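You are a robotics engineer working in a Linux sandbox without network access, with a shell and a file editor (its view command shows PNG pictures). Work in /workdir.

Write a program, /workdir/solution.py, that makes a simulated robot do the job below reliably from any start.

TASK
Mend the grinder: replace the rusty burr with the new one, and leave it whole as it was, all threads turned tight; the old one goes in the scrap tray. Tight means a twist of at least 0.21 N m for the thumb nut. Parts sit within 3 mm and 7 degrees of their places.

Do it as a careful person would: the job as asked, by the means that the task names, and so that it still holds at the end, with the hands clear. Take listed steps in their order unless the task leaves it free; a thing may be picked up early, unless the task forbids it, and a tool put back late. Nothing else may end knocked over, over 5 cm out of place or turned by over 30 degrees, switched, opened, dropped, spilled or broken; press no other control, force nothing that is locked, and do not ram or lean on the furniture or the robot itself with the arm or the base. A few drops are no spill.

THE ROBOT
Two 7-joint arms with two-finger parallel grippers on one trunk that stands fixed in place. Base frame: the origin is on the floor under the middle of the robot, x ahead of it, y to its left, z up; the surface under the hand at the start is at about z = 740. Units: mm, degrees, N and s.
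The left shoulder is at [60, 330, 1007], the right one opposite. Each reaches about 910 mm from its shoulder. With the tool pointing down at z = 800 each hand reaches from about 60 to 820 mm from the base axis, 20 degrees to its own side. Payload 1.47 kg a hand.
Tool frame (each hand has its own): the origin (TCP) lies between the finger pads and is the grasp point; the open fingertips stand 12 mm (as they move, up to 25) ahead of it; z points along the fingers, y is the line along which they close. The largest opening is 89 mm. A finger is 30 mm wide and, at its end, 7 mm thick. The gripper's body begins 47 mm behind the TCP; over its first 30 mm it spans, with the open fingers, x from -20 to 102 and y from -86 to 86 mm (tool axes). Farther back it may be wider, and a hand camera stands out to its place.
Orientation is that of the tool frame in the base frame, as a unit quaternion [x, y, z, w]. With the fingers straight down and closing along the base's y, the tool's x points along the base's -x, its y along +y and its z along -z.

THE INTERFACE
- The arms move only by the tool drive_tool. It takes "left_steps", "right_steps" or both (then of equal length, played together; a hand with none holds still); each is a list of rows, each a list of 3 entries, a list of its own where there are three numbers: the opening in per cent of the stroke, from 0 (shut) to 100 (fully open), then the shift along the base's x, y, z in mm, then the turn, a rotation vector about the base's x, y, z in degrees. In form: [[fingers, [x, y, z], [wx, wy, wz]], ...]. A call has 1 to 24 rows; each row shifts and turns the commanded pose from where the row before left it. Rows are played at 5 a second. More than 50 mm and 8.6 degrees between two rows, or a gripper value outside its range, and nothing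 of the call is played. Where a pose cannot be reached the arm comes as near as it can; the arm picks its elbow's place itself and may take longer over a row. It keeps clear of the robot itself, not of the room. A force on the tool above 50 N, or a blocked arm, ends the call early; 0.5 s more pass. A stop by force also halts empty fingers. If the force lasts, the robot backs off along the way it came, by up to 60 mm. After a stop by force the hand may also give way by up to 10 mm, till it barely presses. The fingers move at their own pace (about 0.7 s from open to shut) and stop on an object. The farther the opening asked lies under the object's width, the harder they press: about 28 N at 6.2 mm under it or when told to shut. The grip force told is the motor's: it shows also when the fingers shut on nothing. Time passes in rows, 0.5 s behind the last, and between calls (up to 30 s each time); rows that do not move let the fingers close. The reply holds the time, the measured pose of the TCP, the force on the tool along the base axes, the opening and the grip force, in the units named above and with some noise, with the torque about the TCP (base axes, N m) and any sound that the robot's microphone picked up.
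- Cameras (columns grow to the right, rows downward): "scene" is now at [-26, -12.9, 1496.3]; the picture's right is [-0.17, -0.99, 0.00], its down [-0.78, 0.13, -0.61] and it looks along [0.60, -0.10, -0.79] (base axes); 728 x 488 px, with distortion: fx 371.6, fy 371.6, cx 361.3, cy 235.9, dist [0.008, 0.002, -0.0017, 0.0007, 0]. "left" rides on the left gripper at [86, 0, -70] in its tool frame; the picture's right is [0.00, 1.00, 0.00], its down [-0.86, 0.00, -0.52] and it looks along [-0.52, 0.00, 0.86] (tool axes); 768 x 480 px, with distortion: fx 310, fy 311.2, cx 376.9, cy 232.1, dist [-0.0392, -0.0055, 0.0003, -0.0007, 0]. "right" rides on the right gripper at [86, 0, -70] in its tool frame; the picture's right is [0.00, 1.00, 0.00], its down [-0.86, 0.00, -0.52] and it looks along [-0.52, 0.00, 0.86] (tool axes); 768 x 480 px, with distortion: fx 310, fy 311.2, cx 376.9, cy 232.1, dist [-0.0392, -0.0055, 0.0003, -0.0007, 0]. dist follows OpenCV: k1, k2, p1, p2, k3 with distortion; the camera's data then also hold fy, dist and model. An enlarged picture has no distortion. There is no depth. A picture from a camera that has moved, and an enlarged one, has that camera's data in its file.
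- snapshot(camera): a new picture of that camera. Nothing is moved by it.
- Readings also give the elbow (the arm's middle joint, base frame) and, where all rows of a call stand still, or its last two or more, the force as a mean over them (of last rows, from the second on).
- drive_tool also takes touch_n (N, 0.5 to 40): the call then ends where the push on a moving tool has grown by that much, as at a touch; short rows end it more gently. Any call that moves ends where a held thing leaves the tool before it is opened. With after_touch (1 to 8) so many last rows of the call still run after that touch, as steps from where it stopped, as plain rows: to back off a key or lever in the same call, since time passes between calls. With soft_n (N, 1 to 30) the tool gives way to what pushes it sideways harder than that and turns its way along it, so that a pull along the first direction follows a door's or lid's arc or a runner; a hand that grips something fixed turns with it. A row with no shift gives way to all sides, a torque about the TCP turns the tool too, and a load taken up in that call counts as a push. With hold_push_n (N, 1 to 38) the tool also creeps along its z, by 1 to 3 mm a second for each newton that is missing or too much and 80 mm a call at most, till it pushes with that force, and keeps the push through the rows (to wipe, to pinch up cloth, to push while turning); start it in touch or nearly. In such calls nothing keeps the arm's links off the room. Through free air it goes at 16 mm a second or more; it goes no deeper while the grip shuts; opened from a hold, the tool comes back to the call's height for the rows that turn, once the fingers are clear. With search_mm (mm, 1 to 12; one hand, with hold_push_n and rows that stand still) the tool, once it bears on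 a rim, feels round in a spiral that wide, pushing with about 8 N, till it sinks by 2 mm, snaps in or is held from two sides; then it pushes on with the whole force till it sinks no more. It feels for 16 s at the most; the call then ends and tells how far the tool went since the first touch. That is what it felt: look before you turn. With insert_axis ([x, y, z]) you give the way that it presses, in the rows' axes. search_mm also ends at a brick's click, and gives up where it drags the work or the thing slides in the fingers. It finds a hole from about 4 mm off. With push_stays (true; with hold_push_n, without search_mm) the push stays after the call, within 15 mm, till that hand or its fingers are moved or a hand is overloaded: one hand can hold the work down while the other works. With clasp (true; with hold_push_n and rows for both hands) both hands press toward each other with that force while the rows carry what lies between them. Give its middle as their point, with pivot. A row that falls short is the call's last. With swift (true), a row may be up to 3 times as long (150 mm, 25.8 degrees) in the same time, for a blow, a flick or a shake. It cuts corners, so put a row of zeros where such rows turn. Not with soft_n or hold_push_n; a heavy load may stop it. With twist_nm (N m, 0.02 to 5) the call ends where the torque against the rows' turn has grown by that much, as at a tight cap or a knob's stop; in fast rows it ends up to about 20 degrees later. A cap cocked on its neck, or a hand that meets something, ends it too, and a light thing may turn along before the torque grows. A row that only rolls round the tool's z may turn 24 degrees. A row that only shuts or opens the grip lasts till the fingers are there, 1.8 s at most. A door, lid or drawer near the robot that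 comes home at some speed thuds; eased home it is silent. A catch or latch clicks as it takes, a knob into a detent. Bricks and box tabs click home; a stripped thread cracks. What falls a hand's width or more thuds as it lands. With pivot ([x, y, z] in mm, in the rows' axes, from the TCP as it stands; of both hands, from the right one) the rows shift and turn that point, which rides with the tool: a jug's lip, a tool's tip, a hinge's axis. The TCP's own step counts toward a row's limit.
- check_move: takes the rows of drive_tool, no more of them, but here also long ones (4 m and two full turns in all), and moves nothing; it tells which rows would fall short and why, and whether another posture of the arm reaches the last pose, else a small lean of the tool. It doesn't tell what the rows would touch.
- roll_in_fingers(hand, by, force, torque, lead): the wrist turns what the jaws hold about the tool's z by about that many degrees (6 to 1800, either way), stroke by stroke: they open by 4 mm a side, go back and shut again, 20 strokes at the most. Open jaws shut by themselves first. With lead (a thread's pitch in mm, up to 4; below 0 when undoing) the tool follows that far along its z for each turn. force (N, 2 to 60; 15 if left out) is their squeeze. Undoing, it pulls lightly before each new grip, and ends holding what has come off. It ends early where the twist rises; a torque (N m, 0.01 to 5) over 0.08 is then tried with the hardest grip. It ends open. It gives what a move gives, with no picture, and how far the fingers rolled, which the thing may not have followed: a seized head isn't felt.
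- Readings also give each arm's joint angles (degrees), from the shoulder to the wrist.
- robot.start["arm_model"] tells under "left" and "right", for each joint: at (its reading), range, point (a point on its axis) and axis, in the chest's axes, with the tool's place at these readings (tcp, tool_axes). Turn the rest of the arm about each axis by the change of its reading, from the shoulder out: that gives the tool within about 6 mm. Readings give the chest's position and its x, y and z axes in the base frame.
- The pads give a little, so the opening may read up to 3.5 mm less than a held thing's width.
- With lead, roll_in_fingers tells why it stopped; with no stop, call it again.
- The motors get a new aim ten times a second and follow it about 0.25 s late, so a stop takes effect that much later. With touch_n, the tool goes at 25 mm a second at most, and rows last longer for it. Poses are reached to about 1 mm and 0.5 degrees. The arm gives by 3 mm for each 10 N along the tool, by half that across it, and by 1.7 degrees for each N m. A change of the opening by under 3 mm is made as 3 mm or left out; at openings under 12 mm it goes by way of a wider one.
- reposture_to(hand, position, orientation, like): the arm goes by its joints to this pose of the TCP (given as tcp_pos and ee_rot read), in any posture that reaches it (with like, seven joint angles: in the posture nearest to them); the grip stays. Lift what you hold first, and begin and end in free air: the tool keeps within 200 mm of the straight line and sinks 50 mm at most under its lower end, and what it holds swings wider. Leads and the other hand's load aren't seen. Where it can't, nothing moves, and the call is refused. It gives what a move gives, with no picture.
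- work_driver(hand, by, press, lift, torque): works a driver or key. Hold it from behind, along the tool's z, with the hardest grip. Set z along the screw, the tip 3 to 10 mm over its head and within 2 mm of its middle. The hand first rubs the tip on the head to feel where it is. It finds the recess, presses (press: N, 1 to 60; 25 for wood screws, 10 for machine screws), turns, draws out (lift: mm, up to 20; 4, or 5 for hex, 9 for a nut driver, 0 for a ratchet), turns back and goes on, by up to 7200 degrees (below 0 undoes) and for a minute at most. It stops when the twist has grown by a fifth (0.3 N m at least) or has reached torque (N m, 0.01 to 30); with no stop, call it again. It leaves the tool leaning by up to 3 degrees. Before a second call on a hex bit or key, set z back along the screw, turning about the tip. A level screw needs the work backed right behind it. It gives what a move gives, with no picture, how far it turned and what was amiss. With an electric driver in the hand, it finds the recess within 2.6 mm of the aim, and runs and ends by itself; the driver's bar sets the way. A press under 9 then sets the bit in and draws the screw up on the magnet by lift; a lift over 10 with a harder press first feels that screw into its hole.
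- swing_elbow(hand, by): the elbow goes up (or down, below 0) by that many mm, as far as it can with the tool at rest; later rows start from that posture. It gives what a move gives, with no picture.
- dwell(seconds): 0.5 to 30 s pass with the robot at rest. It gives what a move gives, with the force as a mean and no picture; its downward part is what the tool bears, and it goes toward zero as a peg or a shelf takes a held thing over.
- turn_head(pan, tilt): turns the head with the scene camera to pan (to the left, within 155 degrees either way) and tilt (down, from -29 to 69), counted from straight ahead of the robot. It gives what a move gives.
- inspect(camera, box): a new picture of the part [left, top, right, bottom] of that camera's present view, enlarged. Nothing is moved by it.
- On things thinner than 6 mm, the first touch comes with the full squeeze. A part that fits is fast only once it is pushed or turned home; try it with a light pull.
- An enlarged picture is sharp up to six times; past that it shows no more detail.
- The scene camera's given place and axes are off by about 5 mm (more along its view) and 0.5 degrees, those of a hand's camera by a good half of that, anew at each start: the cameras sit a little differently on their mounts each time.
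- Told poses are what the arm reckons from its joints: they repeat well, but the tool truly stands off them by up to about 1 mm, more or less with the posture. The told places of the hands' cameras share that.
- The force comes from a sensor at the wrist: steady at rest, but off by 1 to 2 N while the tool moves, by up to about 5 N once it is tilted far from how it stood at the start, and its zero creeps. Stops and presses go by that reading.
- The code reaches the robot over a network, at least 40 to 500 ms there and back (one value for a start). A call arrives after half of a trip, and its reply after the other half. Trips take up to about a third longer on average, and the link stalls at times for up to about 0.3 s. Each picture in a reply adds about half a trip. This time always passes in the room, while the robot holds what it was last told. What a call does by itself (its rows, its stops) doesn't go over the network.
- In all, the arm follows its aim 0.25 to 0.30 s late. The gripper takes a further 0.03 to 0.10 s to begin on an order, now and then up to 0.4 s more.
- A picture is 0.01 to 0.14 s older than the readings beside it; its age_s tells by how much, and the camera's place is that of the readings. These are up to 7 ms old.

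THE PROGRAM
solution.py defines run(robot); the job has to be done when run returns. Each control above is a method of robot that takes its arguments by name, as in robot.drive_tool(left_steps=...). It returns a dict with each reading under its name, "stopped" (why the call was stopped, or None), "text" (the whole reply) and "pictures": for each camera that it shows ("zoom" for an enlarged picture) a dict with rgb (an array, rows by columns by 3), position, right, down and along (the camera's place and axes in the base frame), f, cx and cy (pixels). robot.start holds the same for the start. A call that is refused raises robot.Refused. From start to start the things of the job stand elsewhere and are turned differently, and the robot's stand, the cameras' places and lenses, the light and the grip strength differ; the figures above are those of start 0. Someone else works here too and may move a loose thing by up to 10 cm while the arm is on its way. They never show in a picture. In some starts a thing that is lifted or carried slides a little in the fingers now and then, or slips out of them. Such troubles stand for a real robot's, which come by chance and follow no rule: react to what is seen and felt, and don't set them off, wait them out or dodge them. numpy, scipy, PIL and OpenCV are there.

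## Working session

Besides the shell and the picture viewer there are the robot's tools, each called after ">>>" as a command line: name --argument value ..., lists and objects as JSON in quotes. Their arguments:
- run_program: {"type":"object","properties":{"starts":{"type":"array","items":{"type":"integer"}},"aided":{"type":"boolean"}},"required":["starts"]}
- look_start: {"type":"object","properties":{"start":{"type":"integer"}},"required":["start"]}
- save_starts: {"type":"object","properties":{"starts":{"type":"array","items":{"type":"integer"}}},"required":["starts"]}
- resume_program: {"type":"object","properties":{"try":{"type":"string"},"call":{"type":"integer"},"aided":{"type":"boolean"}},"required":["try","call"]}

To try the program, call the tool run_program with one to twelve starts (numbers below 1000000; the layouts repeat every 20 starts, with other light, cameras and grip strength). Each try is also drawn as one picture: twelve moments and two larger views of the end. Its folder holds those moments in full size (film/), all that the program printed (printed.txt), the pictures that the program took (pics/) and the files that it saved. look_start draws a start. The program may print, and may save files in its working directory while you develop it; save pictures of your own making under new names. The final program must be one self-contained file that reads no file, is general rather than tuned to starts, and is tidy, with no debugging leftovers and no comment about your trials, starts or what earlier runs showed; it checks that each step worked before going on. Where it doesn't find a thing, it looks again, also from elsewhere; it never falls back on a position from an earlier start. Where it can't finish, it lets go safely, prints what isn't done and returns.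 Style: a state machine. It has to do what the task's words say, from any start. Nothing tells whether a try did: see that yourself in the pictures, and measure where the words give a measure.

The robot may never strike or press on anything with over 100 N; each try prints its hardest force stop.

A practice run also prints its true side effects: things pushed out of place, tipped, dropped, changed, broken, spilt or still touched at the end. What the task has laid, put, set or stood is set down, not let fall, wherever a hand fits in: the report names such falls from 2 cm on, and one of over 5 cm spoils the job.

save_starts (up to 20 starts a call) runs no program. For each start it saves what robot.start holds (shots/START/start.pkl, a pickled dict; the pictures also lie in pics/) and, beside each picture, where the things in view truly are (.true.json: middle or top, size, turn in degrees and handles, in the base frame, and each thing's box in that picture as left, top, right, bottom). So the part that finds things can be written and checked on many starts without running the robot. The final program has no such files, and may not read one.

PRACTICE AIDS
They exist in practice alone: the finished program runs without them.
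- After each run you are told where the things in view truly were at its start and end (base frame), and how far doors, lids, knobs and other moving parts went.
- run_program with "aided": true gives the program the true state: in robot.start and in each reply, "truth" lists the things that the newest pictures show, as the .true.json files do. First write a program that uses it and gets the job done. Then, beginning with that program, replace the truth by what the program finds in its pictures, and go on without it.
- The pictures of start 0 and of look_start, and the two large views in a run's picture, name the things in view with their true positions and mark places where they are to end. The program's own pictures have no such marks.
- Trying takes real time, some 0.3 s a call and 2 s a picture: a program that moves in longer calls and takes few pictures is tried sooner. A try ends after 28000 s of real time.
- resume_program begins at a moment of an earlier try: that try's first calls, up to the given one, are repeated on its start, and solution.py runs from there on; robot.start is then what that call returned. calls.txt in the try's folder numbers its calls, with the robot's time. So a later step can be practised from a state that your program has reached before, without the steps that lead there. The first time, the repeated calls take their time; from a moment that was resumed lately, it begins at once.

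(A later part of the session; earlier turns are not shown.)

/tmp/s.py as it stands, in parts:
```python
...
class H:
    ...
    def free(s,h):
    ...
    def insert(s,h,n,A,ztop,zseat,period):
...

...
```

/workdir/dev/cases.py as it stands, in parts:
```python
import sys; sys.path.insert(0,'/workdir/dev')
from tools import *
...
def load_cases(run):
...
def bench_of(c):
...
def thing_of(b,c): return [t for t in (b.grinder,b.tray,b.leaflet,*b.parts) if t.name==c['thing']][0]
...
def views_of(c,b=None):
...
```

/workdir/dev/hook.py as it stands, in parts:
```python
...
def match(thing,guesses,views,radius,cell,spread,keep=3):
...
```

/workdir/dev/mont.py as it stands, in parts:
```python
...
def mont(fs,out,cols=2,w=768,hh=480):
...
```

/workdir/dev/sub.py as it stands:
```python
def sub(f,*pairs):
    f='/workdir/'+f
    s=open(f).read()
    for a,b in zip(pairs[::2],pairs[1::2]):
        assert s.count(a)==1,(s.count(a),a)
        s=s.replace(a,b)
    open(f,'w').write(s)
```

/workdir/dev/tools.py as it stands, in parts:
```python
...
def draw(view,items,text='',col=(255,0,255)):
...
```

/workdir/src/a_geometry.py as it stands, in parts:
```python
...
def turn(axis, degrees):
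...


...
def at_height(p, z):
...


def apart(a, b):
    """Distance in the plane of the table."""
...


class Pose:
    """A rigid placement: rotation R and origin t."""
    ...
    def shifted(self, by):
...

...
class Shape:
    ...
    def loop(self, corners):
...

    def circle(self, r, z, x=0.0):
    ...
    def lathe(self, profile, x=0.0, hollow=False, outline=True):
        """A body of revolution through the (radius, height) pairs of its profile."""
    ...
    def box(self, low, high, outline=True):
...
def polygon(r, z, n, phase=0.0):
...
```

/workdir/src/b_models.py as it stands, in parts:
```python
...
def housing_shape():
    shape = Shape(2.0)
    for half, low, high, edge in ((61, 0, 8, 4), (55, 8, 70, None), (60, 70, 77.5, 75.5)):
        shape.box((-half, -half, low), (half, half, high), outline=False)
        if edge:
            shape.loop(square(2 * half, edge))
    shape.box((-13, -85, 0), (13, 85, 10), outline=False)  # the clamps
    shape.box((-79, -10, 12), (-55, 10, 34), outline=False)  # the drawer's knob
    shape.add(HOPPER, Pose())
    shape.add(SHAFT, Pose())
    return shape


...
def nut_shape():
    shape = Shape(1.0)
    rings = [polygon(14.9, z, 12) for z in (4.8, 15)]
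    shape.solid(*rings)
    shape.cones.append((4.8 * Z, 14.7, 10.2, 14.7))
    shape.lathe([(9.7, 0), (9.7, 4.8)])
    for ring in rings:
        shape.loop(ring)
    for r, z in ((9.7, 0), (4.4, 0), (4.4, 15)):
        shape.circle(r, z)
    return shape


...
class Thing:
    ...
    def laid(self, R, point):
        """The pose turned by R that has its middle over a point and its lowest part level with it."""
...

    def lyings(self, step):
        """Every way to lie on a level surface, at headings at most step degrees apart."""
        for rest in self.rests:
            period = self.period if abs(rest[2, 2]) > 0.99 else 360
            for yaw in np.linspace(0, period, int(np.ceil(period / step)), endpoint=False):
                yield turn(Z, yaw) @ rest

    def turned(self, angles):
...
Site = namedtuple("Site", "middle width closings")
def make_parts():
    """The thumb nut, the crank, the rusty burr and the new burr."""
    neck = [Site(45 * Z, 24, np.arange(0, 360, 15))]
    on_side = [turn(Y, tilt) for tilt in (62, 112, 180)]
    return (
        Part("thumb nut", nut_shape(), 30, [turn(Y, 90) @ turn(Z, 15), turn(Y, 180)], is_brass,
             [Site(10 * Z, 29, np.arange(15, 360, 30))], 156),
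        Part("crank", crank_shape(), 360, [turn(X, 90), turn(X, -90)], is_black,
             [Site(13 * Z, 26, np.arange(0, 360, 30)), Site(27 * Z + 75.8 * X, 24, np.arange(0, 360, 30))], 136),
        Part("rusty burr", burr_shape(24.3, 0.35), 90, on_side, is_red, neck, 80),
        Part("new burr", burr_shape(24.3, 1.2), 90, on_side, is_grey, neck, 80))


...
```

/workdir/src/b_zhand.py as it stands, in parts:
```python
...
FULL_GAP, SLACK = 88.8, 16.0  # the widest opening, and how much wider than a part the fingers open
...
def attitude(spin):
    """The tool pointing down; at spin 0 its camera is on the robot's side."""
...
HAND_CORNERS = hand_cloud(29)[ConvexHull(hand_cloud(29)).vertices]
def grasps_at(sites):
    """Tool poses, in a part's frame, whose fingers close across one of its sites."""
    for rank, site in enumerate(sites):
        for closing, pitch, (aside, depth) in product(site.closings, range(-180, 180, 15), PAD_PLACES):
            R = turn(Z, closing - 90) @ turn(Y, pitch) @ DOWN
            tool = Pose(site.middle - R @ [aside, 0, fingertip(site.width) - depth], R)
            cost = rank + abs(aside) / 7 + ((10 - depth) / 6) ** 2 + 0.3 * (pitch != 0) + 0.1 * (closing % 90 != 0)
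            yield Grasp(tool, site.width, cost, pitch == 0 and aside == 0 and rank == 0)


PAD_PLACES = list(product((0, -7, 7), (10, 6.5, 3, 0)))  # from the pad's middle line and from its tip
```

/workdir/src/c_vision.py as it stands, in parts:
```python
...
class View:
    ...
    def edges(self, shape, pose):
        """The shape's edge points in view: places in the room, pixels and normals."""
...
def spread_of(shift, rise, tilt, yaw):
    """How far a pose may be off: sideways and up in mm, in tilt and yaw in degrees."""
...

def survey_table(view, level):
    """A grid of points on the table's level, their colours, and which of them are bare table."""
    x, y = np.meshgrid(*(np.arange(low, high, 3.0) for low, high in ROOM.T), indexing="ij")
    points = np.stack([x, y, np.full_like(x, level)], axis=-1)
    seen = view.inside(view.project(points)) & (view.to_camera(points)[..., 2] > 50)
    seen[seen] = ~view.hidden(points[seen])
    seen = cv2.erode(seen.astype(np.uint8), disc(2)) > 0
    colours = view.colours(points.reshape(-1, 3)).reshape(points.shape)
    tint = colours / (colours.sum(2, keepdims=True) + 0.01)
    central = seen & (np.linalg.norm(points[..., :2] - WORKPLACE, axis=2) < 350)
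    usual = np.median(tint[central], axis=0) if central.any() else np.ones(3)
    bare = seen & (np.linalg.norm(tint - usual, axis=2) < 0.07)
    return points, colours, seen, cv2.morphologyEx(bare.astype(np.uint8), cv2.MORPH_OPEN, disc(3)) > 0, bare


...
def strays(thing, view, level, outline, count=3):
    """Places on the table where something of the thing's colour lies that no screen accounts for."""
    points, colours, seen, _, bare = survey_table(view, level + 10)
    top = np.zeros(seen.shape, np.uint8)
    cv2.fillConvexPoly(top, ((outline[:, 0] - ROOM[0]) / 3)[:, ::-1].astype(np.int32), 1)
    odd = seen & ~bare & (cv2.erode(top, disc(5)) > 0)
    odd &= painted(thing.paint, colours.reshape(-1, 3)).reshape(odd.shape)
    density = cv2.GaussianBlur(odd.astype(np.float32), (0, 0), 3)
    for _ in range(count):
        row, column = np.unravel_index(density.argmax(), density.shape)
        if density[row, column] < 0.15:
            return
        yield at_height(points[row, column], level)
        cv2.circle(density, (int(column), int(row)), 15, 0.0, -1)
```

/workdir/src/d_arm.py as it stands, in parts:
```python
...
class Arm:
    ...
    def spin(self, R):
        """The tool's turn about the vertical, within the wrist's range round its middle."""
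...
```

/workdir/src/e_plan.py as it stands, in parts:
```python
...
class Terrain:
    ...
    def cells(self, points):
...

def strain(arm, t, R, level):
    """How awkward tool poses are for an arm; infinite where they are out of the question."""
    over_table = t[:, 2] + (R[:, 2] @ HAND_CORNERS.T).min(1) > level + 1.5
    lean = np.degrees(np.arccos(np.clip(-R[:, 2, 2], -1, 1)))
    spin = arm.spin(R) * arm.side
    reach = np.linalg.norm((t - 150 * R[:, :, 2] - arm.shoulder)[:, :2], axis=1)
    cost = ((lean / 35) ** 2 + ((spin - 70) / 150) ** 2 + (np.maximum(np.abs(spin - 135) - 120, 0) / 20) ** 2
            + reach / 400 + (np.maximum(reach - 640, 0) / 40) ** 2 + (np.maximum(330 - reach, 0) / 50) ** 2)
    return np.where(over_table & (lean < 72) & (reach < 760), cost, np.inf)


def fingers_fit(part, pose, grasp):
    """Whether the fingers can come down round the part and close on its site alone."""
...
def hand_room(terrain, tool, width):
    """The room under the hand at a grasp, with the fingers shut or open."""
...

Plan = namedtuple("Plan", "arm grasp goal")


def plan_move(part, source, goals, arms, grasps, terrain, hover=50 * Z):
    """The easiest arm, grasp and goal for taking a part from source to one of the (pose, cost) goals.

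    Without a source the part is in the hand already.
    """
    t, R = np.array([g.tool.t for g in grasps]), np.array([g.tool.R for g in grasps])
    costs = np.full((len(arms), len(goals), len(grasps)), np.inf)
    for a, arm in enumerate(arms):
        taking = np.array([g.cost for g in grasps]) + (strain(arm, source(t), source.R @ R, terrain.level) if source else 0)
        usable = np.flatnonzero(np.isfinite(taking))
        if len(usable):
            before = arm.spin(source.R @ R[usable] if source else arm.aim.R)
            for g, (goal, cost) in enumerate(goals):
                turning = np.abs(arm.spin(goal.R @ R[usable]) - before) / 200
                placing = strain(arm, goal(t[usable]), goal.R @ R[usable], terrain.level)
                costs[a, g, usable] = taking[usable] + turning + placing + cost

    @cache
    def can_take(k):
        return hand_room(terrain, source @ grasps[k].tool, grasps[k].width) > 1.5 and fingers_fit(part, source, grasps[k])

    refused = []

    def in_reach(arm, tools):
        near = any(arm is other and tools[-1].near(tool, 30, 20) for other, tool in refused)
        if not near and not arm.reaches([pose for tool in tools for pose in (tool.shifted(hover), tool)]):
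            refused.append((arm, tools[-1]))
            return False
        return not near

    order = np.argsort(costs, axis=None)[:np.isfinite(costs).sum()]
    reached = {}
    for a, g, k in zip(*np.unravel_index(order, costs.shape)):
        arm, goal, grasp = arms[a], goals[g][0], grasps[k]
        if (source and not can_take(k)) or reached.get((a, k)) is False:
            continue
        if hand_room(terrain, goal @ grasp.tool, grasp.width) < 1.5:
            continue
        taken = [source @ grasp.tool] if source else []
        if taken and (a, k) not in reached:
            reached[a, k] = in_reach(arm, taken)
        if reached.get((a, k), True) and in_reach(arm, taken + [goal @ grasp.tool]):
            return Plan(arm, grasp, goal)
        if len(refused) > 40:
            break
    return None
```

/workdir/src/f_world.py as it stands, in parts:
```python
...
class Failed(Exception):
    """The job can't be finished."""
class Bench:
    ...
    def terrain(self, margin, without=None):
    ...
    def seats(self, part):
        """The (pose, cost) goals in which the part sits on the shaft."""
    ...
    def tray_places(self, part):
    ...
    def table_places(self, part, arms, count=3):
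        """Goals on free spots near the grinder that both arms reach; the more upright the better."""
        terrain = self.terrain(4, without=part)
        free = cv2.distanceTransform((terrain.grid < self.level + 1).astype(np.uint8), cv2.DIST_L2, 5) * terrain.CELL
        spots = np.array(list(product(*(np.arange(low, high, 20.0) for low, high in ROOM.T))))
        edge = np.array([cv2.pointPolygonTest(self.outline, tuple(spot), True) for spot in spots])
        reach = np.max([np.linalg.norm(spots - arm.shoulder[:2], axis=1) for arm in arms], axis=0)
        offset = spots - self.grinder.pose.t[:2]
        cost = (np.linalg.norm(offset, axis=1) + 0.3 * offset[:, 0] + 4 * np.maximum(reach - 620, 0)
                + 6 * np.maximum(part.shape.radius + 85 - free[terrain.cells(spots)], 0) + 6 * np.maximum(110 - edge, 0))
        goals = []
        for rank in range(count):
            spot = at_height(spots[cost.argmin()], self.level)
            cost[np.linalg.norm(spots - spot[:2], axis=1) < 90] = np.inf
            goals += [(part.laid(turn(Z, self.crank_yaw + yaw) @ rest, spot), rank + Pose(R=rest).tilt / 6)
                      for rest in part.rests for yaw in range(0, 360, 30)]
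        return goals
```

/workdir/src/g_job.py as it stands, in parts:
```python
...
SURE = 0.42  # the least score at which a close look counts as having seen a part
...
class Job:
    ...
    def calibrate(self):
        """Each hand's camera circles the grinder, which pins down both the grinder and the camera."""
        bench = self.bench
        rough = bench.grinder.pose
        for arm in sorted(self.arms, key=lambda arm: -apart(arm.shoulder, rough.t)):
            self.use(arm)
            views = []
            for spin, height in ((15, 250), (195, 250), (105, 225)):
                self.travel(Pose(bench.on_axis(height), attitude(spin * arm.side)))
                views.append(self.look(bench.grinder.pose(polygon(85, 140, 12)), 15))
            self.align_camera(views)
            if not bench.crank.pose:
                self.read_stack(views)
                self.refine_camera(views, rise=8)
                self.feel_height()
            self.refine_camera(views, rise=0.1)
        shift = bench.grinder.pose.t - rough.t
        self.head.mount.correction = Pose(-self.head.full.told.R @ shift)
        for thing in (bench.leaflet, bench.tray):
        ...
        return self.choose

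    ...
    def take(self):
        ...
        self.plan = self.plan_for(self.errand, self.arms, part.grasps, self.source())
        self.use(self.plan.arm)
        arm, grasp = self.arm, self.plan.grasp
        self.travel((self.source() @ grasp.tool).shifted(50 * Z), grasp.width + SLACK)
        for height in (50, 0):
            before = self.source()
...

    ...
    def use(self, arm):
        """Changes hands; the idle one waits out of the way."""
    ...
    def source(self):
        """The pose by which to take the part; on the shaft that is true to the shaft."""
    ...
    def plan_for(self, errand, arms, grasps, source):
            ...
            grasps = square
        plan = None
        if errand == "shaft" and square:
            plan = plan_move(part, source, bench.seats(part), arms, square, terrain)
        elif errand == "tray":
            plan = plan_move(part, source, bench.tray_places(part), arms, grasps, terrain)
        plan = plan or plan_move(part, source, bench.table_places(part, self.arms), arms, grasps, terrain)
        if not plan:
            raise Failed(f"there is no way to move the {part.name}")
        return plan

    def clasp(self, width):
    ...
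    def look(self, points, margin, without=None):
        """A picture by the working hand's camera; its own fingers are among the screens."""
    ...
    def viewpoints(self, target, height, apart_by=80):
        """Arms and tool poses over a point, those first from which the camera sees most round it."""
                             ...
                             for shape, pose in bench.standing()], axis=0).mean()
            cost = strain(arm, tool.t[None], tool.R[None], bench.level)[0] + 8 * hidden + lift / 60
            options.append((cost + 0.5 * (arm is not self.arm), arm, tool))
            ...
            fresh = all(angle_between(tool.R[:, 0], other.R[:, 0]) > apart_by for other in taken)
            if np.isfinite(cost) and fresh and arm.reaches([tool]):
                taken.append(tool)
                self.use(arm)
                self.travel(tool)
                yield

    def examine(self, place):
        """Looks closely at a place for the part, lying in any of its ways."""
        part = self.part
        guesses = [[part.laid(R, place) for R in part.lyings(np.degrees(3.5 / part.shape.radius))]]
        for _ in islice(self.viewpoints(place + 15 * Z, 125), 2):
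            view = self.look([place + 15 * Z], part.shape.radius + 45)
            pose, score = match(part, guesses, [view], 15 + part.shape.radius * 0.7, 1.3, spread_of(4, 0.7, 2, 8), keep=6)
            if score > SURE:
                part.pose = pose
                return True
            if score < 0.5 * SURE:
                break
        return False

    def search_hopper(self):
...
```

View /tmp/a.png

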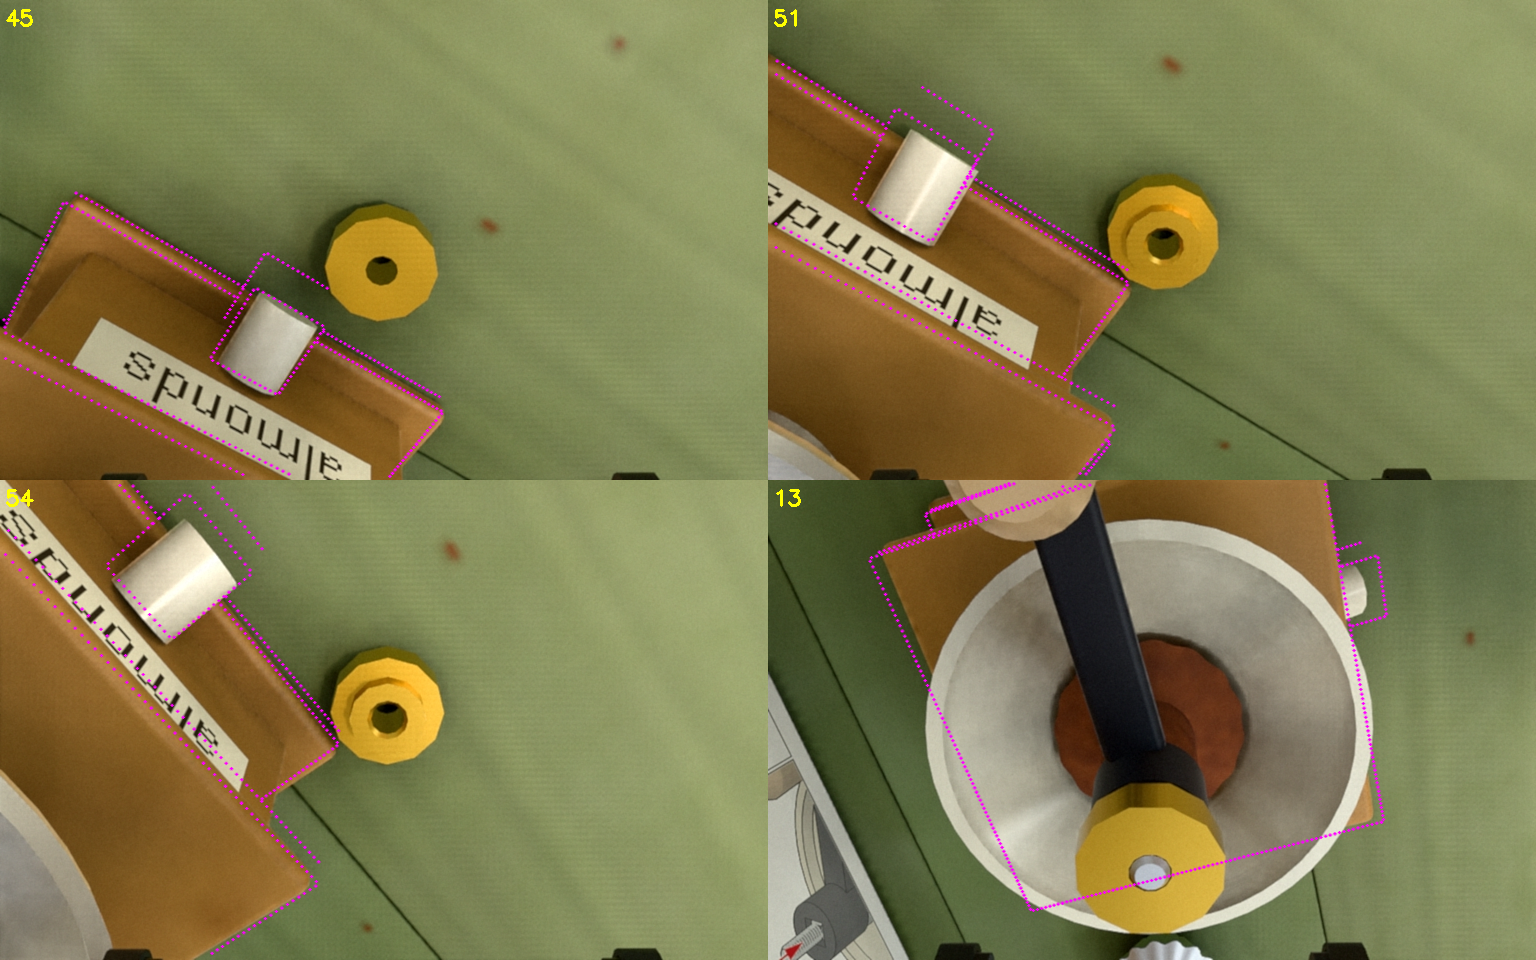

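```bash
cd /workdir && cat > /tmp/e.py <<'EOF'
import sys; sys.path.insert(0,'/workdir/dev')
from sub import sub
sub('src/b_models.py',
'''    for ring in rings:
        shape.loop(ring)
    for r, z in ((9.7, 0), (4.4, 0), (4.4, 15)):
        shape.circle(r, z)
''','''    for ring in rings + [polygon(9.9, z, 12) for z in (0, 4.7)]:
        shape.loop(ring)
    for r, z in ((5.4, 0), (4.4, 15)):
        shape.circle(r, z)
''',
'shape.lathe([(9.7, 0), (9.7, 4.8)])','shape.lathe([(9.6, 0), (9.6, 4.8)])',
'shape.box((-79, -10, 12), (-55, 10, 34), outline=False)','shape.box((-77, -10, 12), (-55, 10, 34), outline=False)',
'''    def lyings(self, step):
        """Every way to lie on a level surface, at headings at most step degrees apart."""
        for rest in self.rests:
            period = self.period if abs(rest[2, 2]) > 0.99 else 360
            for yaw in np.linspace(0, period, int(np.ceil(period / step)), endpoint=False):
                yield turn(Z, yaw) @ rest
''','''    def lyings(self, rest, point):
        """Its poses over a point in one of its ways to lie, at all headings."""
        period = self.period if abs(rest[2, 2]) > 0.99 else 360
        count = int(np.ceil(np.radians(period) * self.shape.radius / 3.5))
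        return [self.laid(turn(Z, yaw) @ rest, point) for yaw in np.arange(count) * period / count]
''')
EOF
python /tmp/e.py; cat > /tmp/t2.py <<'EOF'
import sys; sys.path.insert(0,'/workdir/dev')
from cases import *
cs={c['k']:c for c in load_cases('016_start0')}
ims=[]
for k in (45,47,51,52,53,54,12,20,25):
    c=cs[k]; b=bench_of(c); v=views_of(c,b)[0]; part=thing_of(b,c)
    place=at_height(Pose(*c['pose'])(part.shape.middle),b.level+(4 if k==25 else 0))+[3,4,0]
    t=time.time()
    r=[match(part,[part.lyings(rest,place)],[v],15+part.shape.radius*.7,1.3,spread_of(4,.7,2,8),keep=3) for rest in part.rests]
    print(k,part.name,[round(s,2) for p,s in r],round(time.time()-t,1))
    p,s=max(r,key=lambda e:e[1])
    ims.append(draw(v,[(part.shape,p)],'%d %.2f'%(k,s)))
mont(ims[:6],'/tmp/a.png')
EOF
python /tmp/t2.py
```

```text
45 thumb nut [np.float64(0.82), np.float64(0.29), np.float64(0.4)] 0.7
47 thumb nut [np.float64(0.91), np.float64(0.4), np.float64(0.31)] 0.6
51 thumb nut [np.float64(0.7), np.float64(0.26), np.float64(0.67)] 0.5
52 thumb nut [np.float64(0.61), np.float64(0.34), np.float64(0.72)] 0.6
53 thumb nut [np.float64(0.47), np.float64(0.38), np.float64(0.77)] 0.6
54 thumb nut [np.float64(0.71), np.float64(0.26), np.float64(0.74)] 0.5
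12 new burr [np.float64(0.86), np.float64(0.15), np.float64(0.2), np.float64(0.2)] 1.2
20 crank [np.float64(0.75), np.float64(0.32), np.float64(0.24)] 2.2
25 rusty burr [np.float64(0.67), np.float64(0.19), np.float64(0.23), np.float64(0.25)] 1.1
```

View /tmp/a.png

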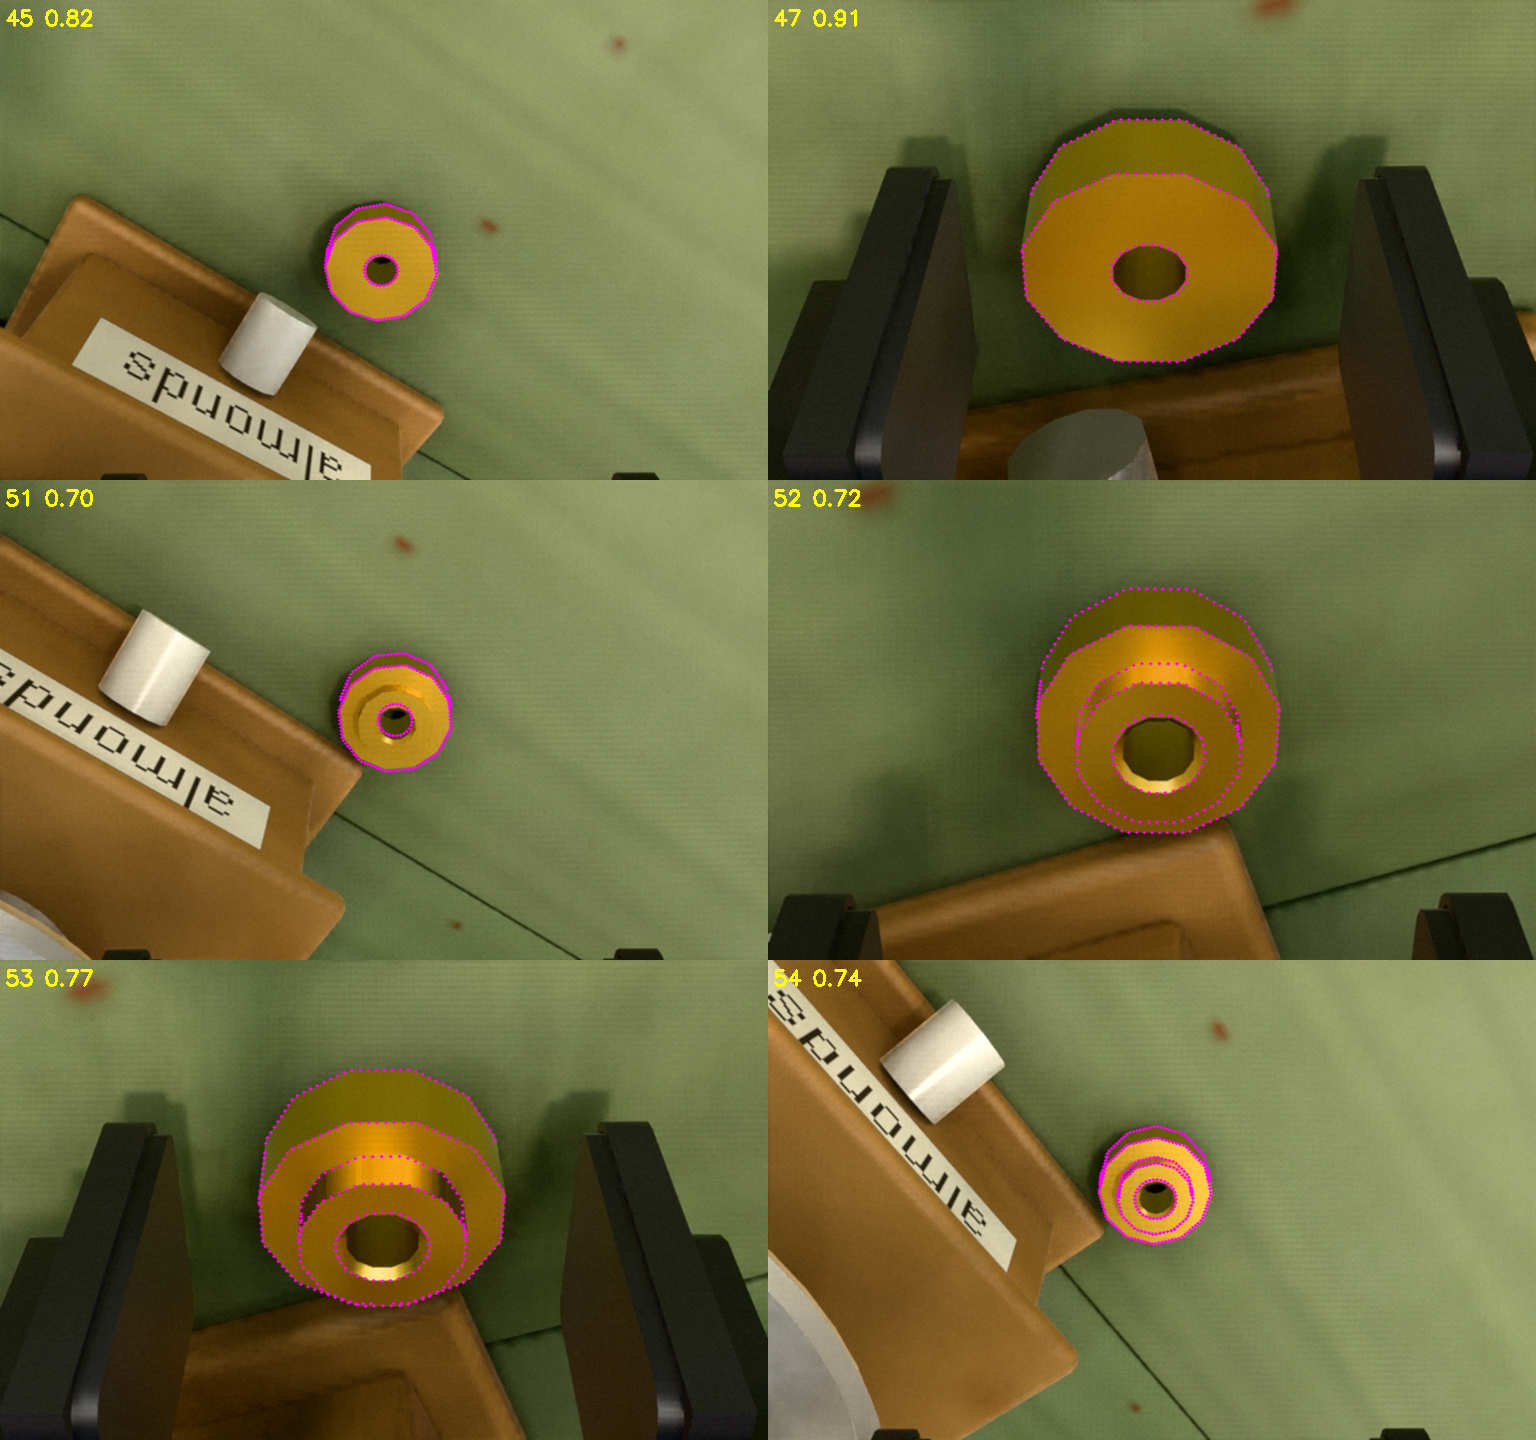

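```bash
cd /workdir && cat > /tmp/e.py <<'EOF'
import sys; sys.path.insert(0,'/workdir/dev')
from sub import sub
sub('src/c_vision.py',
'''def survey_table(view, level):''','''def evidence(thing, pose, score, view):
    """How much of the view's edges a pose explains, beyond what any outline meets by chance."""
    return len(view.edges(thing.shape, pose)[0]) * max(score - 0.3, 0) if pose else 0


def survey_table(view, level):''')
sub('src/b_models.py',
'''    neck = [Site(45 * Z, 24, np.arange(0, 360, 15))]''',
'''    neck = [Site(45 * Z, 24, np.arange(0, 360, 15)), Site(22 * Z, 50, np.arange(0, 360, 45))]''',
'Site(13 * Z, 26,','Site(13.5 * Z, 26,')
sub('src/b_zhand.py',
'''PAD_PLACES = list(product((0, -7, 7), (10, 6.5, 3, 0)))''','''PAD_PLACES = list(product((0, -6, 6, -11.5, 11.5), (10, 6.5, 3, 0)))''',
'cost = rank + abs(aside) / 7 +','cost = 2 * rank + (aside / 7) ** 2 +')
sub('src/e_plan.py',
'''def strain(arm, t, R, level):
    """How awkward tool poses are for an arm; infinite where they are out of the question."""
    over_table = t[:, 2] + (R[:, 2] @ HAND_CORNERS.T).min(1) > level + 1.5
''','''def shortfall(t, R, level):
    """How much higher tool poses would have to be for the hand to clear a level."""
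    return np.maximum(level + 1.6 - t[:, 2] - (R[:, 2] @ HAND_CORNERS.T).min(1), 0)


def strain(arm, t, R):
    """How awkward tool poses are for an arm; infinite where they are out of the question."""
''',
'np.where(over_table & (lean < 72)','np.where((lean < 72)',
'''def plan_move(part, source, goals, arms, grasps, terrain, hover=50 * Z):
    """The easiest arm, grasp and goal for taking a part from source to one of the (pose, cost) goals.

    Without a source the part is in the hand already.
    """
    t, R = np.array([g.tool.t for g in grasps]), np.array([g.tool.R for g in grasps])
    costs = np.full((len(arms), len(goals), len(grasps)), np.inf)
    for a, arm in enumerate(arms):
        taking = np.array([g.cost for g in grasps]) + (strain(arm, source(t), source.R @ R, terrain.level) if source else 0)
        usable = np.flatnonzero(np.isfinite(taking))
        if len(usable):
            before = arm.spin(source.R @ R[usable] if source else arm.aim.R)
            for g, (goal, cost) in enumerate(goals):
                turning = np.abs(arm.spin(goal.R @ R[usable]) - before) / 200
                placing = strain(arm, goal(t[usable]), goal.R @ R[usable], terrain.level)
                costs[a, g, usable] = taking[usable] + turning + placing + cost

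    @cache
    def can_take(k):
        return hand_room(terrain, source @ grasps[k].tool, grasps[k].width) > 1.5 and fingers_fit(part, source, grasps[k])

    refused = []

    def in_reach(arm, tools):
        near = any(arm is other and tools[-1].near(tool, 30, 20) for other, tool in refused)
        if not near and not arm.reaches([pose for tool in tools for pose in (tool.shifted(hover), tool)]):
            refused.append((arm, tools[-1]))
            return False
        return not near

    order = np.argsort(costs, axis=None)[:np.isfinite(costs).sum()]
    reached = {}
    for a, g, k in zip(*np.unravel_index(order, costs.shape)):
        arm, goal, grasp = arms[a], goals[g][0], grasps[k]
        if (source and not can_take(k)) or reached.get((a, k)) is False:
            continue
        if hand_room(terrain, goal @ grasp.tool, grasp.width) < 1.5:
            continue
        taken = [source @ grasp.tool] if source else []
        if taken and (a, k) not in reached:
            reached[a, k] = in_reach(arm, taken)
        if reached.get((a, k), True) and in_reach(arm, taken + [goal @ grasp.tool]):
            return Plan(arm, grasp, goal)
        if len(refused) > 40:
            break
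    return None
''','''def plans(source, goals, arms, grasps, level):
    """Ways to take a part from source to one of the (pose, cost) goals, the easiest first.

    Without a source the part is in the hand already. Where the fingers would meet the table
    first, the goal is raised by up to a few millimetres.
    """
    t, R = np.array([g.tool.t for g in grasps]), np.array([g.tool.R for g in grasps])
    options = [np.zeros((0, 5))]
    for a, arm in enumerate(arms):
        taking = np.array([g.cost for g in grasps])
        if source:
            taking += strain(arm, source(t), source.R @ R)
            taking[shortfall(source(t), source.R @ R, level) > 0] = np.inf
        usable = np.flatnonzero(np.isfinite(taking))
        if not len(usable):
            continue
        before = arm.spin(source.R @ R[usable] if source else arm.aim.R)
        for g, (goal, extra) in enumerate(goals):
            there = goal(t[usable]), goal.R @ R[usable]
            lift = shortfall(*there, level)
            cost = taking[usable] + strain(arm, *there) + np.abs(arm.spin(there[1]) - before) / 200 + lift + extra
            options.append(np.column_stack(np.broadcast_arrays(cost, lift, a, g, usable))[np.isfinite(cost) & (lift < 6)])
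    options = np.vstack(options)
    for _, lift, a, g, k in options[np.argsort(options[:, 0])]:
        yield Plan(arms[int(a)], grasps[int(k)], goals[int(g)][0].shifted(lift * Z))


def first_feasible(candidates, part, source, terrain, reaches):
    """The first of the plans for which the hand has room and the arm has reach."""
    can_take, refused = {}, []

    def in_reach(arm, tools):
        if any(arm is other and tools[-1].near(tool, 30, 20) for other, tool in refused):
            return False
        if reaches(arm, [pose for tool in tools for pose in (tool.shifted(HOVER * Z), tool)]):
            return True
        refused.append((arm, tools[-1]))
        return False

    for arm, grasp, goal in candidates:
        taken = [source @ grasp.tool] if source else []
        if source and id(grasp) not in can_take:
            can_take[id(grasp)] = hand_room(terrain, taken[0], grasp.width) > 1.5 and fingers_fit(part, source, grasp)
        if source and not can_take[id(grasp)]:
            continue
        if hand_room(terrain, goal @ grasp.tool, grasp.width) < (1 if source else -2):
            continue
        if (not source or in_reach(arm, taken)) and in_reach(arm, taken + [goal @ grasp.tool]):
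            return Plan(arm, grasp, goal)
        if len(refused) > 40:
            break
    return None
''',
'''Plan = namedtuple("Plan", "arm grasp goal")
''','''Plan = namedtuple("Plan", "arm grasp goal")
HOVER = 50  # how high over a grasp the hand comes in
''')
sub('src/f_world.py',
'''        cost = (np.linalg.norm(offset, axis=1) + 0.3 * offset[:, 0] + 4 * np.maximum(reach - 620, 0)
                + 6 * np.maximum(part.shape.radius + 85 - free[terrain.cells(spots)], 0) + 6 * np.maximum(110 - edge, 0))''',
'''        crowding = np.maximum(part.shape.radius + 70 - free[terrain.cells(spots)], 0) + np.maximum(130 - edge, 0)
        cost = np.linalg.norm(offset, axis=1) + 4 * np.maximum(reach - 660, 0) + 6 * crowding''',
'''            spot = at_height(spots[cost.argmin()], self.level)
            cost[np.linalg.norm(spots - spot[:2], axis=1) < 90] = np.inf
            goals += [(part.laid(turn(Z, self.crank_yaw + yaw) @ rest, spot), rank + Pose(R=rest).tilt / 6)
                      for rest in part.rests for yaw in range(0, 360, 30)]''',
'''            spot, least = at_height(spots[cost.argmin()], self.level), cost.min()
            cost[np.linalg.norm(spots - spot[:2], axis=1) < 90] = np.inf
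            goals += [(part.laid(turn(Z, self.crank_yaw + yaw) @ rest, spot), least / 100 + Pose(R=rest).tilt / 4)
                      for rest in part.rests for yaw in range(0, 360, 30)]''',
'for rank in range(count):','for _ in range(count):','count=3','count=4')
sub('src/g_job.py',
'''        plan = None
        if errand == "shaft" and square:
            plan = plan_move(part, source, bench.seats(part), arms, square, terrain)
        elif errand == "tray":
            plan = plan_move(part, source, bench.tray_places(part), arms, grasps, terrain)
        plan = plan or plan_move(part, source, bench.table_places(part, self.arms), arms, grasps, terrain)
        if not plan:
            raise Failed(f"there is no way to move the {part.name}")
        return plan
''','''        choices = [(bench.table_places(part, self.arms), grasps)]
        if errand == "shaft" and square:
            choices.insert(0, (bench.seats(part), square))
        elif errand == "tray":
            choices.insert(0, (bench.tray_places(part), grasps))
        for goals, ways in choices:
            plan = first_feasible(plans(source, goals, arms, ways, bench.level), part, source, terrain, self.reaches)
            if plan:
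                return plan
        raise Failed(f"there is no way to move the {part.name}")

    def reaches(self, arm, poses):
        """Whether an arm could go through the poses, once the other one is out of its way."""
        self.use(arm)
        return arm.reaches(poses)
''',
'''                self.use(arm)
                if arm.reaches([Pose(place, attitude(spin * arm.side))]):''','''                if self.reaches(arm, [Pose(place, attitude(spin * arm.side))]):''',
'strain(arm, tool.t[None], tool.R[None], bench.level)[0]','strain(arm, tool.t[None], tool.R[None])[0]',
'''fresh and arm.reaches([tool]):
                taken.append(tool)
                self.use(arm)
''','''fresh and self.reaches(arm, [tool]):
                taken.append(tool)
''',
'''        self.use(self.plan.arm)
        arm, grasp''','''        arm, grasp''',
'''shifted(50 * Z), grasp.width + SLACK)
        for height in (50, 0):''','''shifted(HOVER * Z), grasp.width + SLACK)
        for height in (HOVER, 0):''',
'''        """Looks closely at a place for the part, lying in any of its ways."""
        part = self.part
        guesses = [[part.laid(R, place) for R in part.lyings(np.degrees(3.5 / part.shape.radius))]]
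        for _ in islice(self.viewpoints(place + 15 * Z, 125), 2):
            view = self.look([place + 15 * Z], part.shape.radius + 45)
            pose, score = match(part, guesses, [view], 15 + part.shape.radius * 0.7, 1.3, spread_of(4, 0.7, 2, 8), keep=6)
            if score > SURE:
                part.pose = pose
                return True
            if score < 0.5 * SURE:
                break
        return False
''','''        """Looks closely at a place for the part; from more sides while it is unclear how it lies."""
        part, sightings, weights = self.part, [], 0
        for _ in islice(self.viewpoints(place + 15 * Z, 75 + part.shape.radius), 3):
            view = self.look([place + 15 * Z], part.shape.radius + 45)
            found = [match(part, [part.lyings(rest, place)], [view], 15 + 0.7 * part.shape.radius, 1.3,
                           spread_of(4, 0.7, 2, 8)) for rest in part.rests]
            sightings.append(found)
            weights += np.array([evidence(part, pose, score, view) for pose, score in found])
            second, first = np.argsort(weights)[-2:]
            pose, score = max((found[first] for found in sightings), key=lambda entry: entry[1])
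            if (score > SURE + 0.1 and weights[first] > 1.5 * weights[second]) or max(s for _, s in found) < 0.5 * SURE:
                break
        part.pose = pose if sightings and score > SURE else None
        return bool(part.pose)
''')
EOF
python /tmp/e.py; dev/build.sh dev/hook.py
```

```text
(no output)
```

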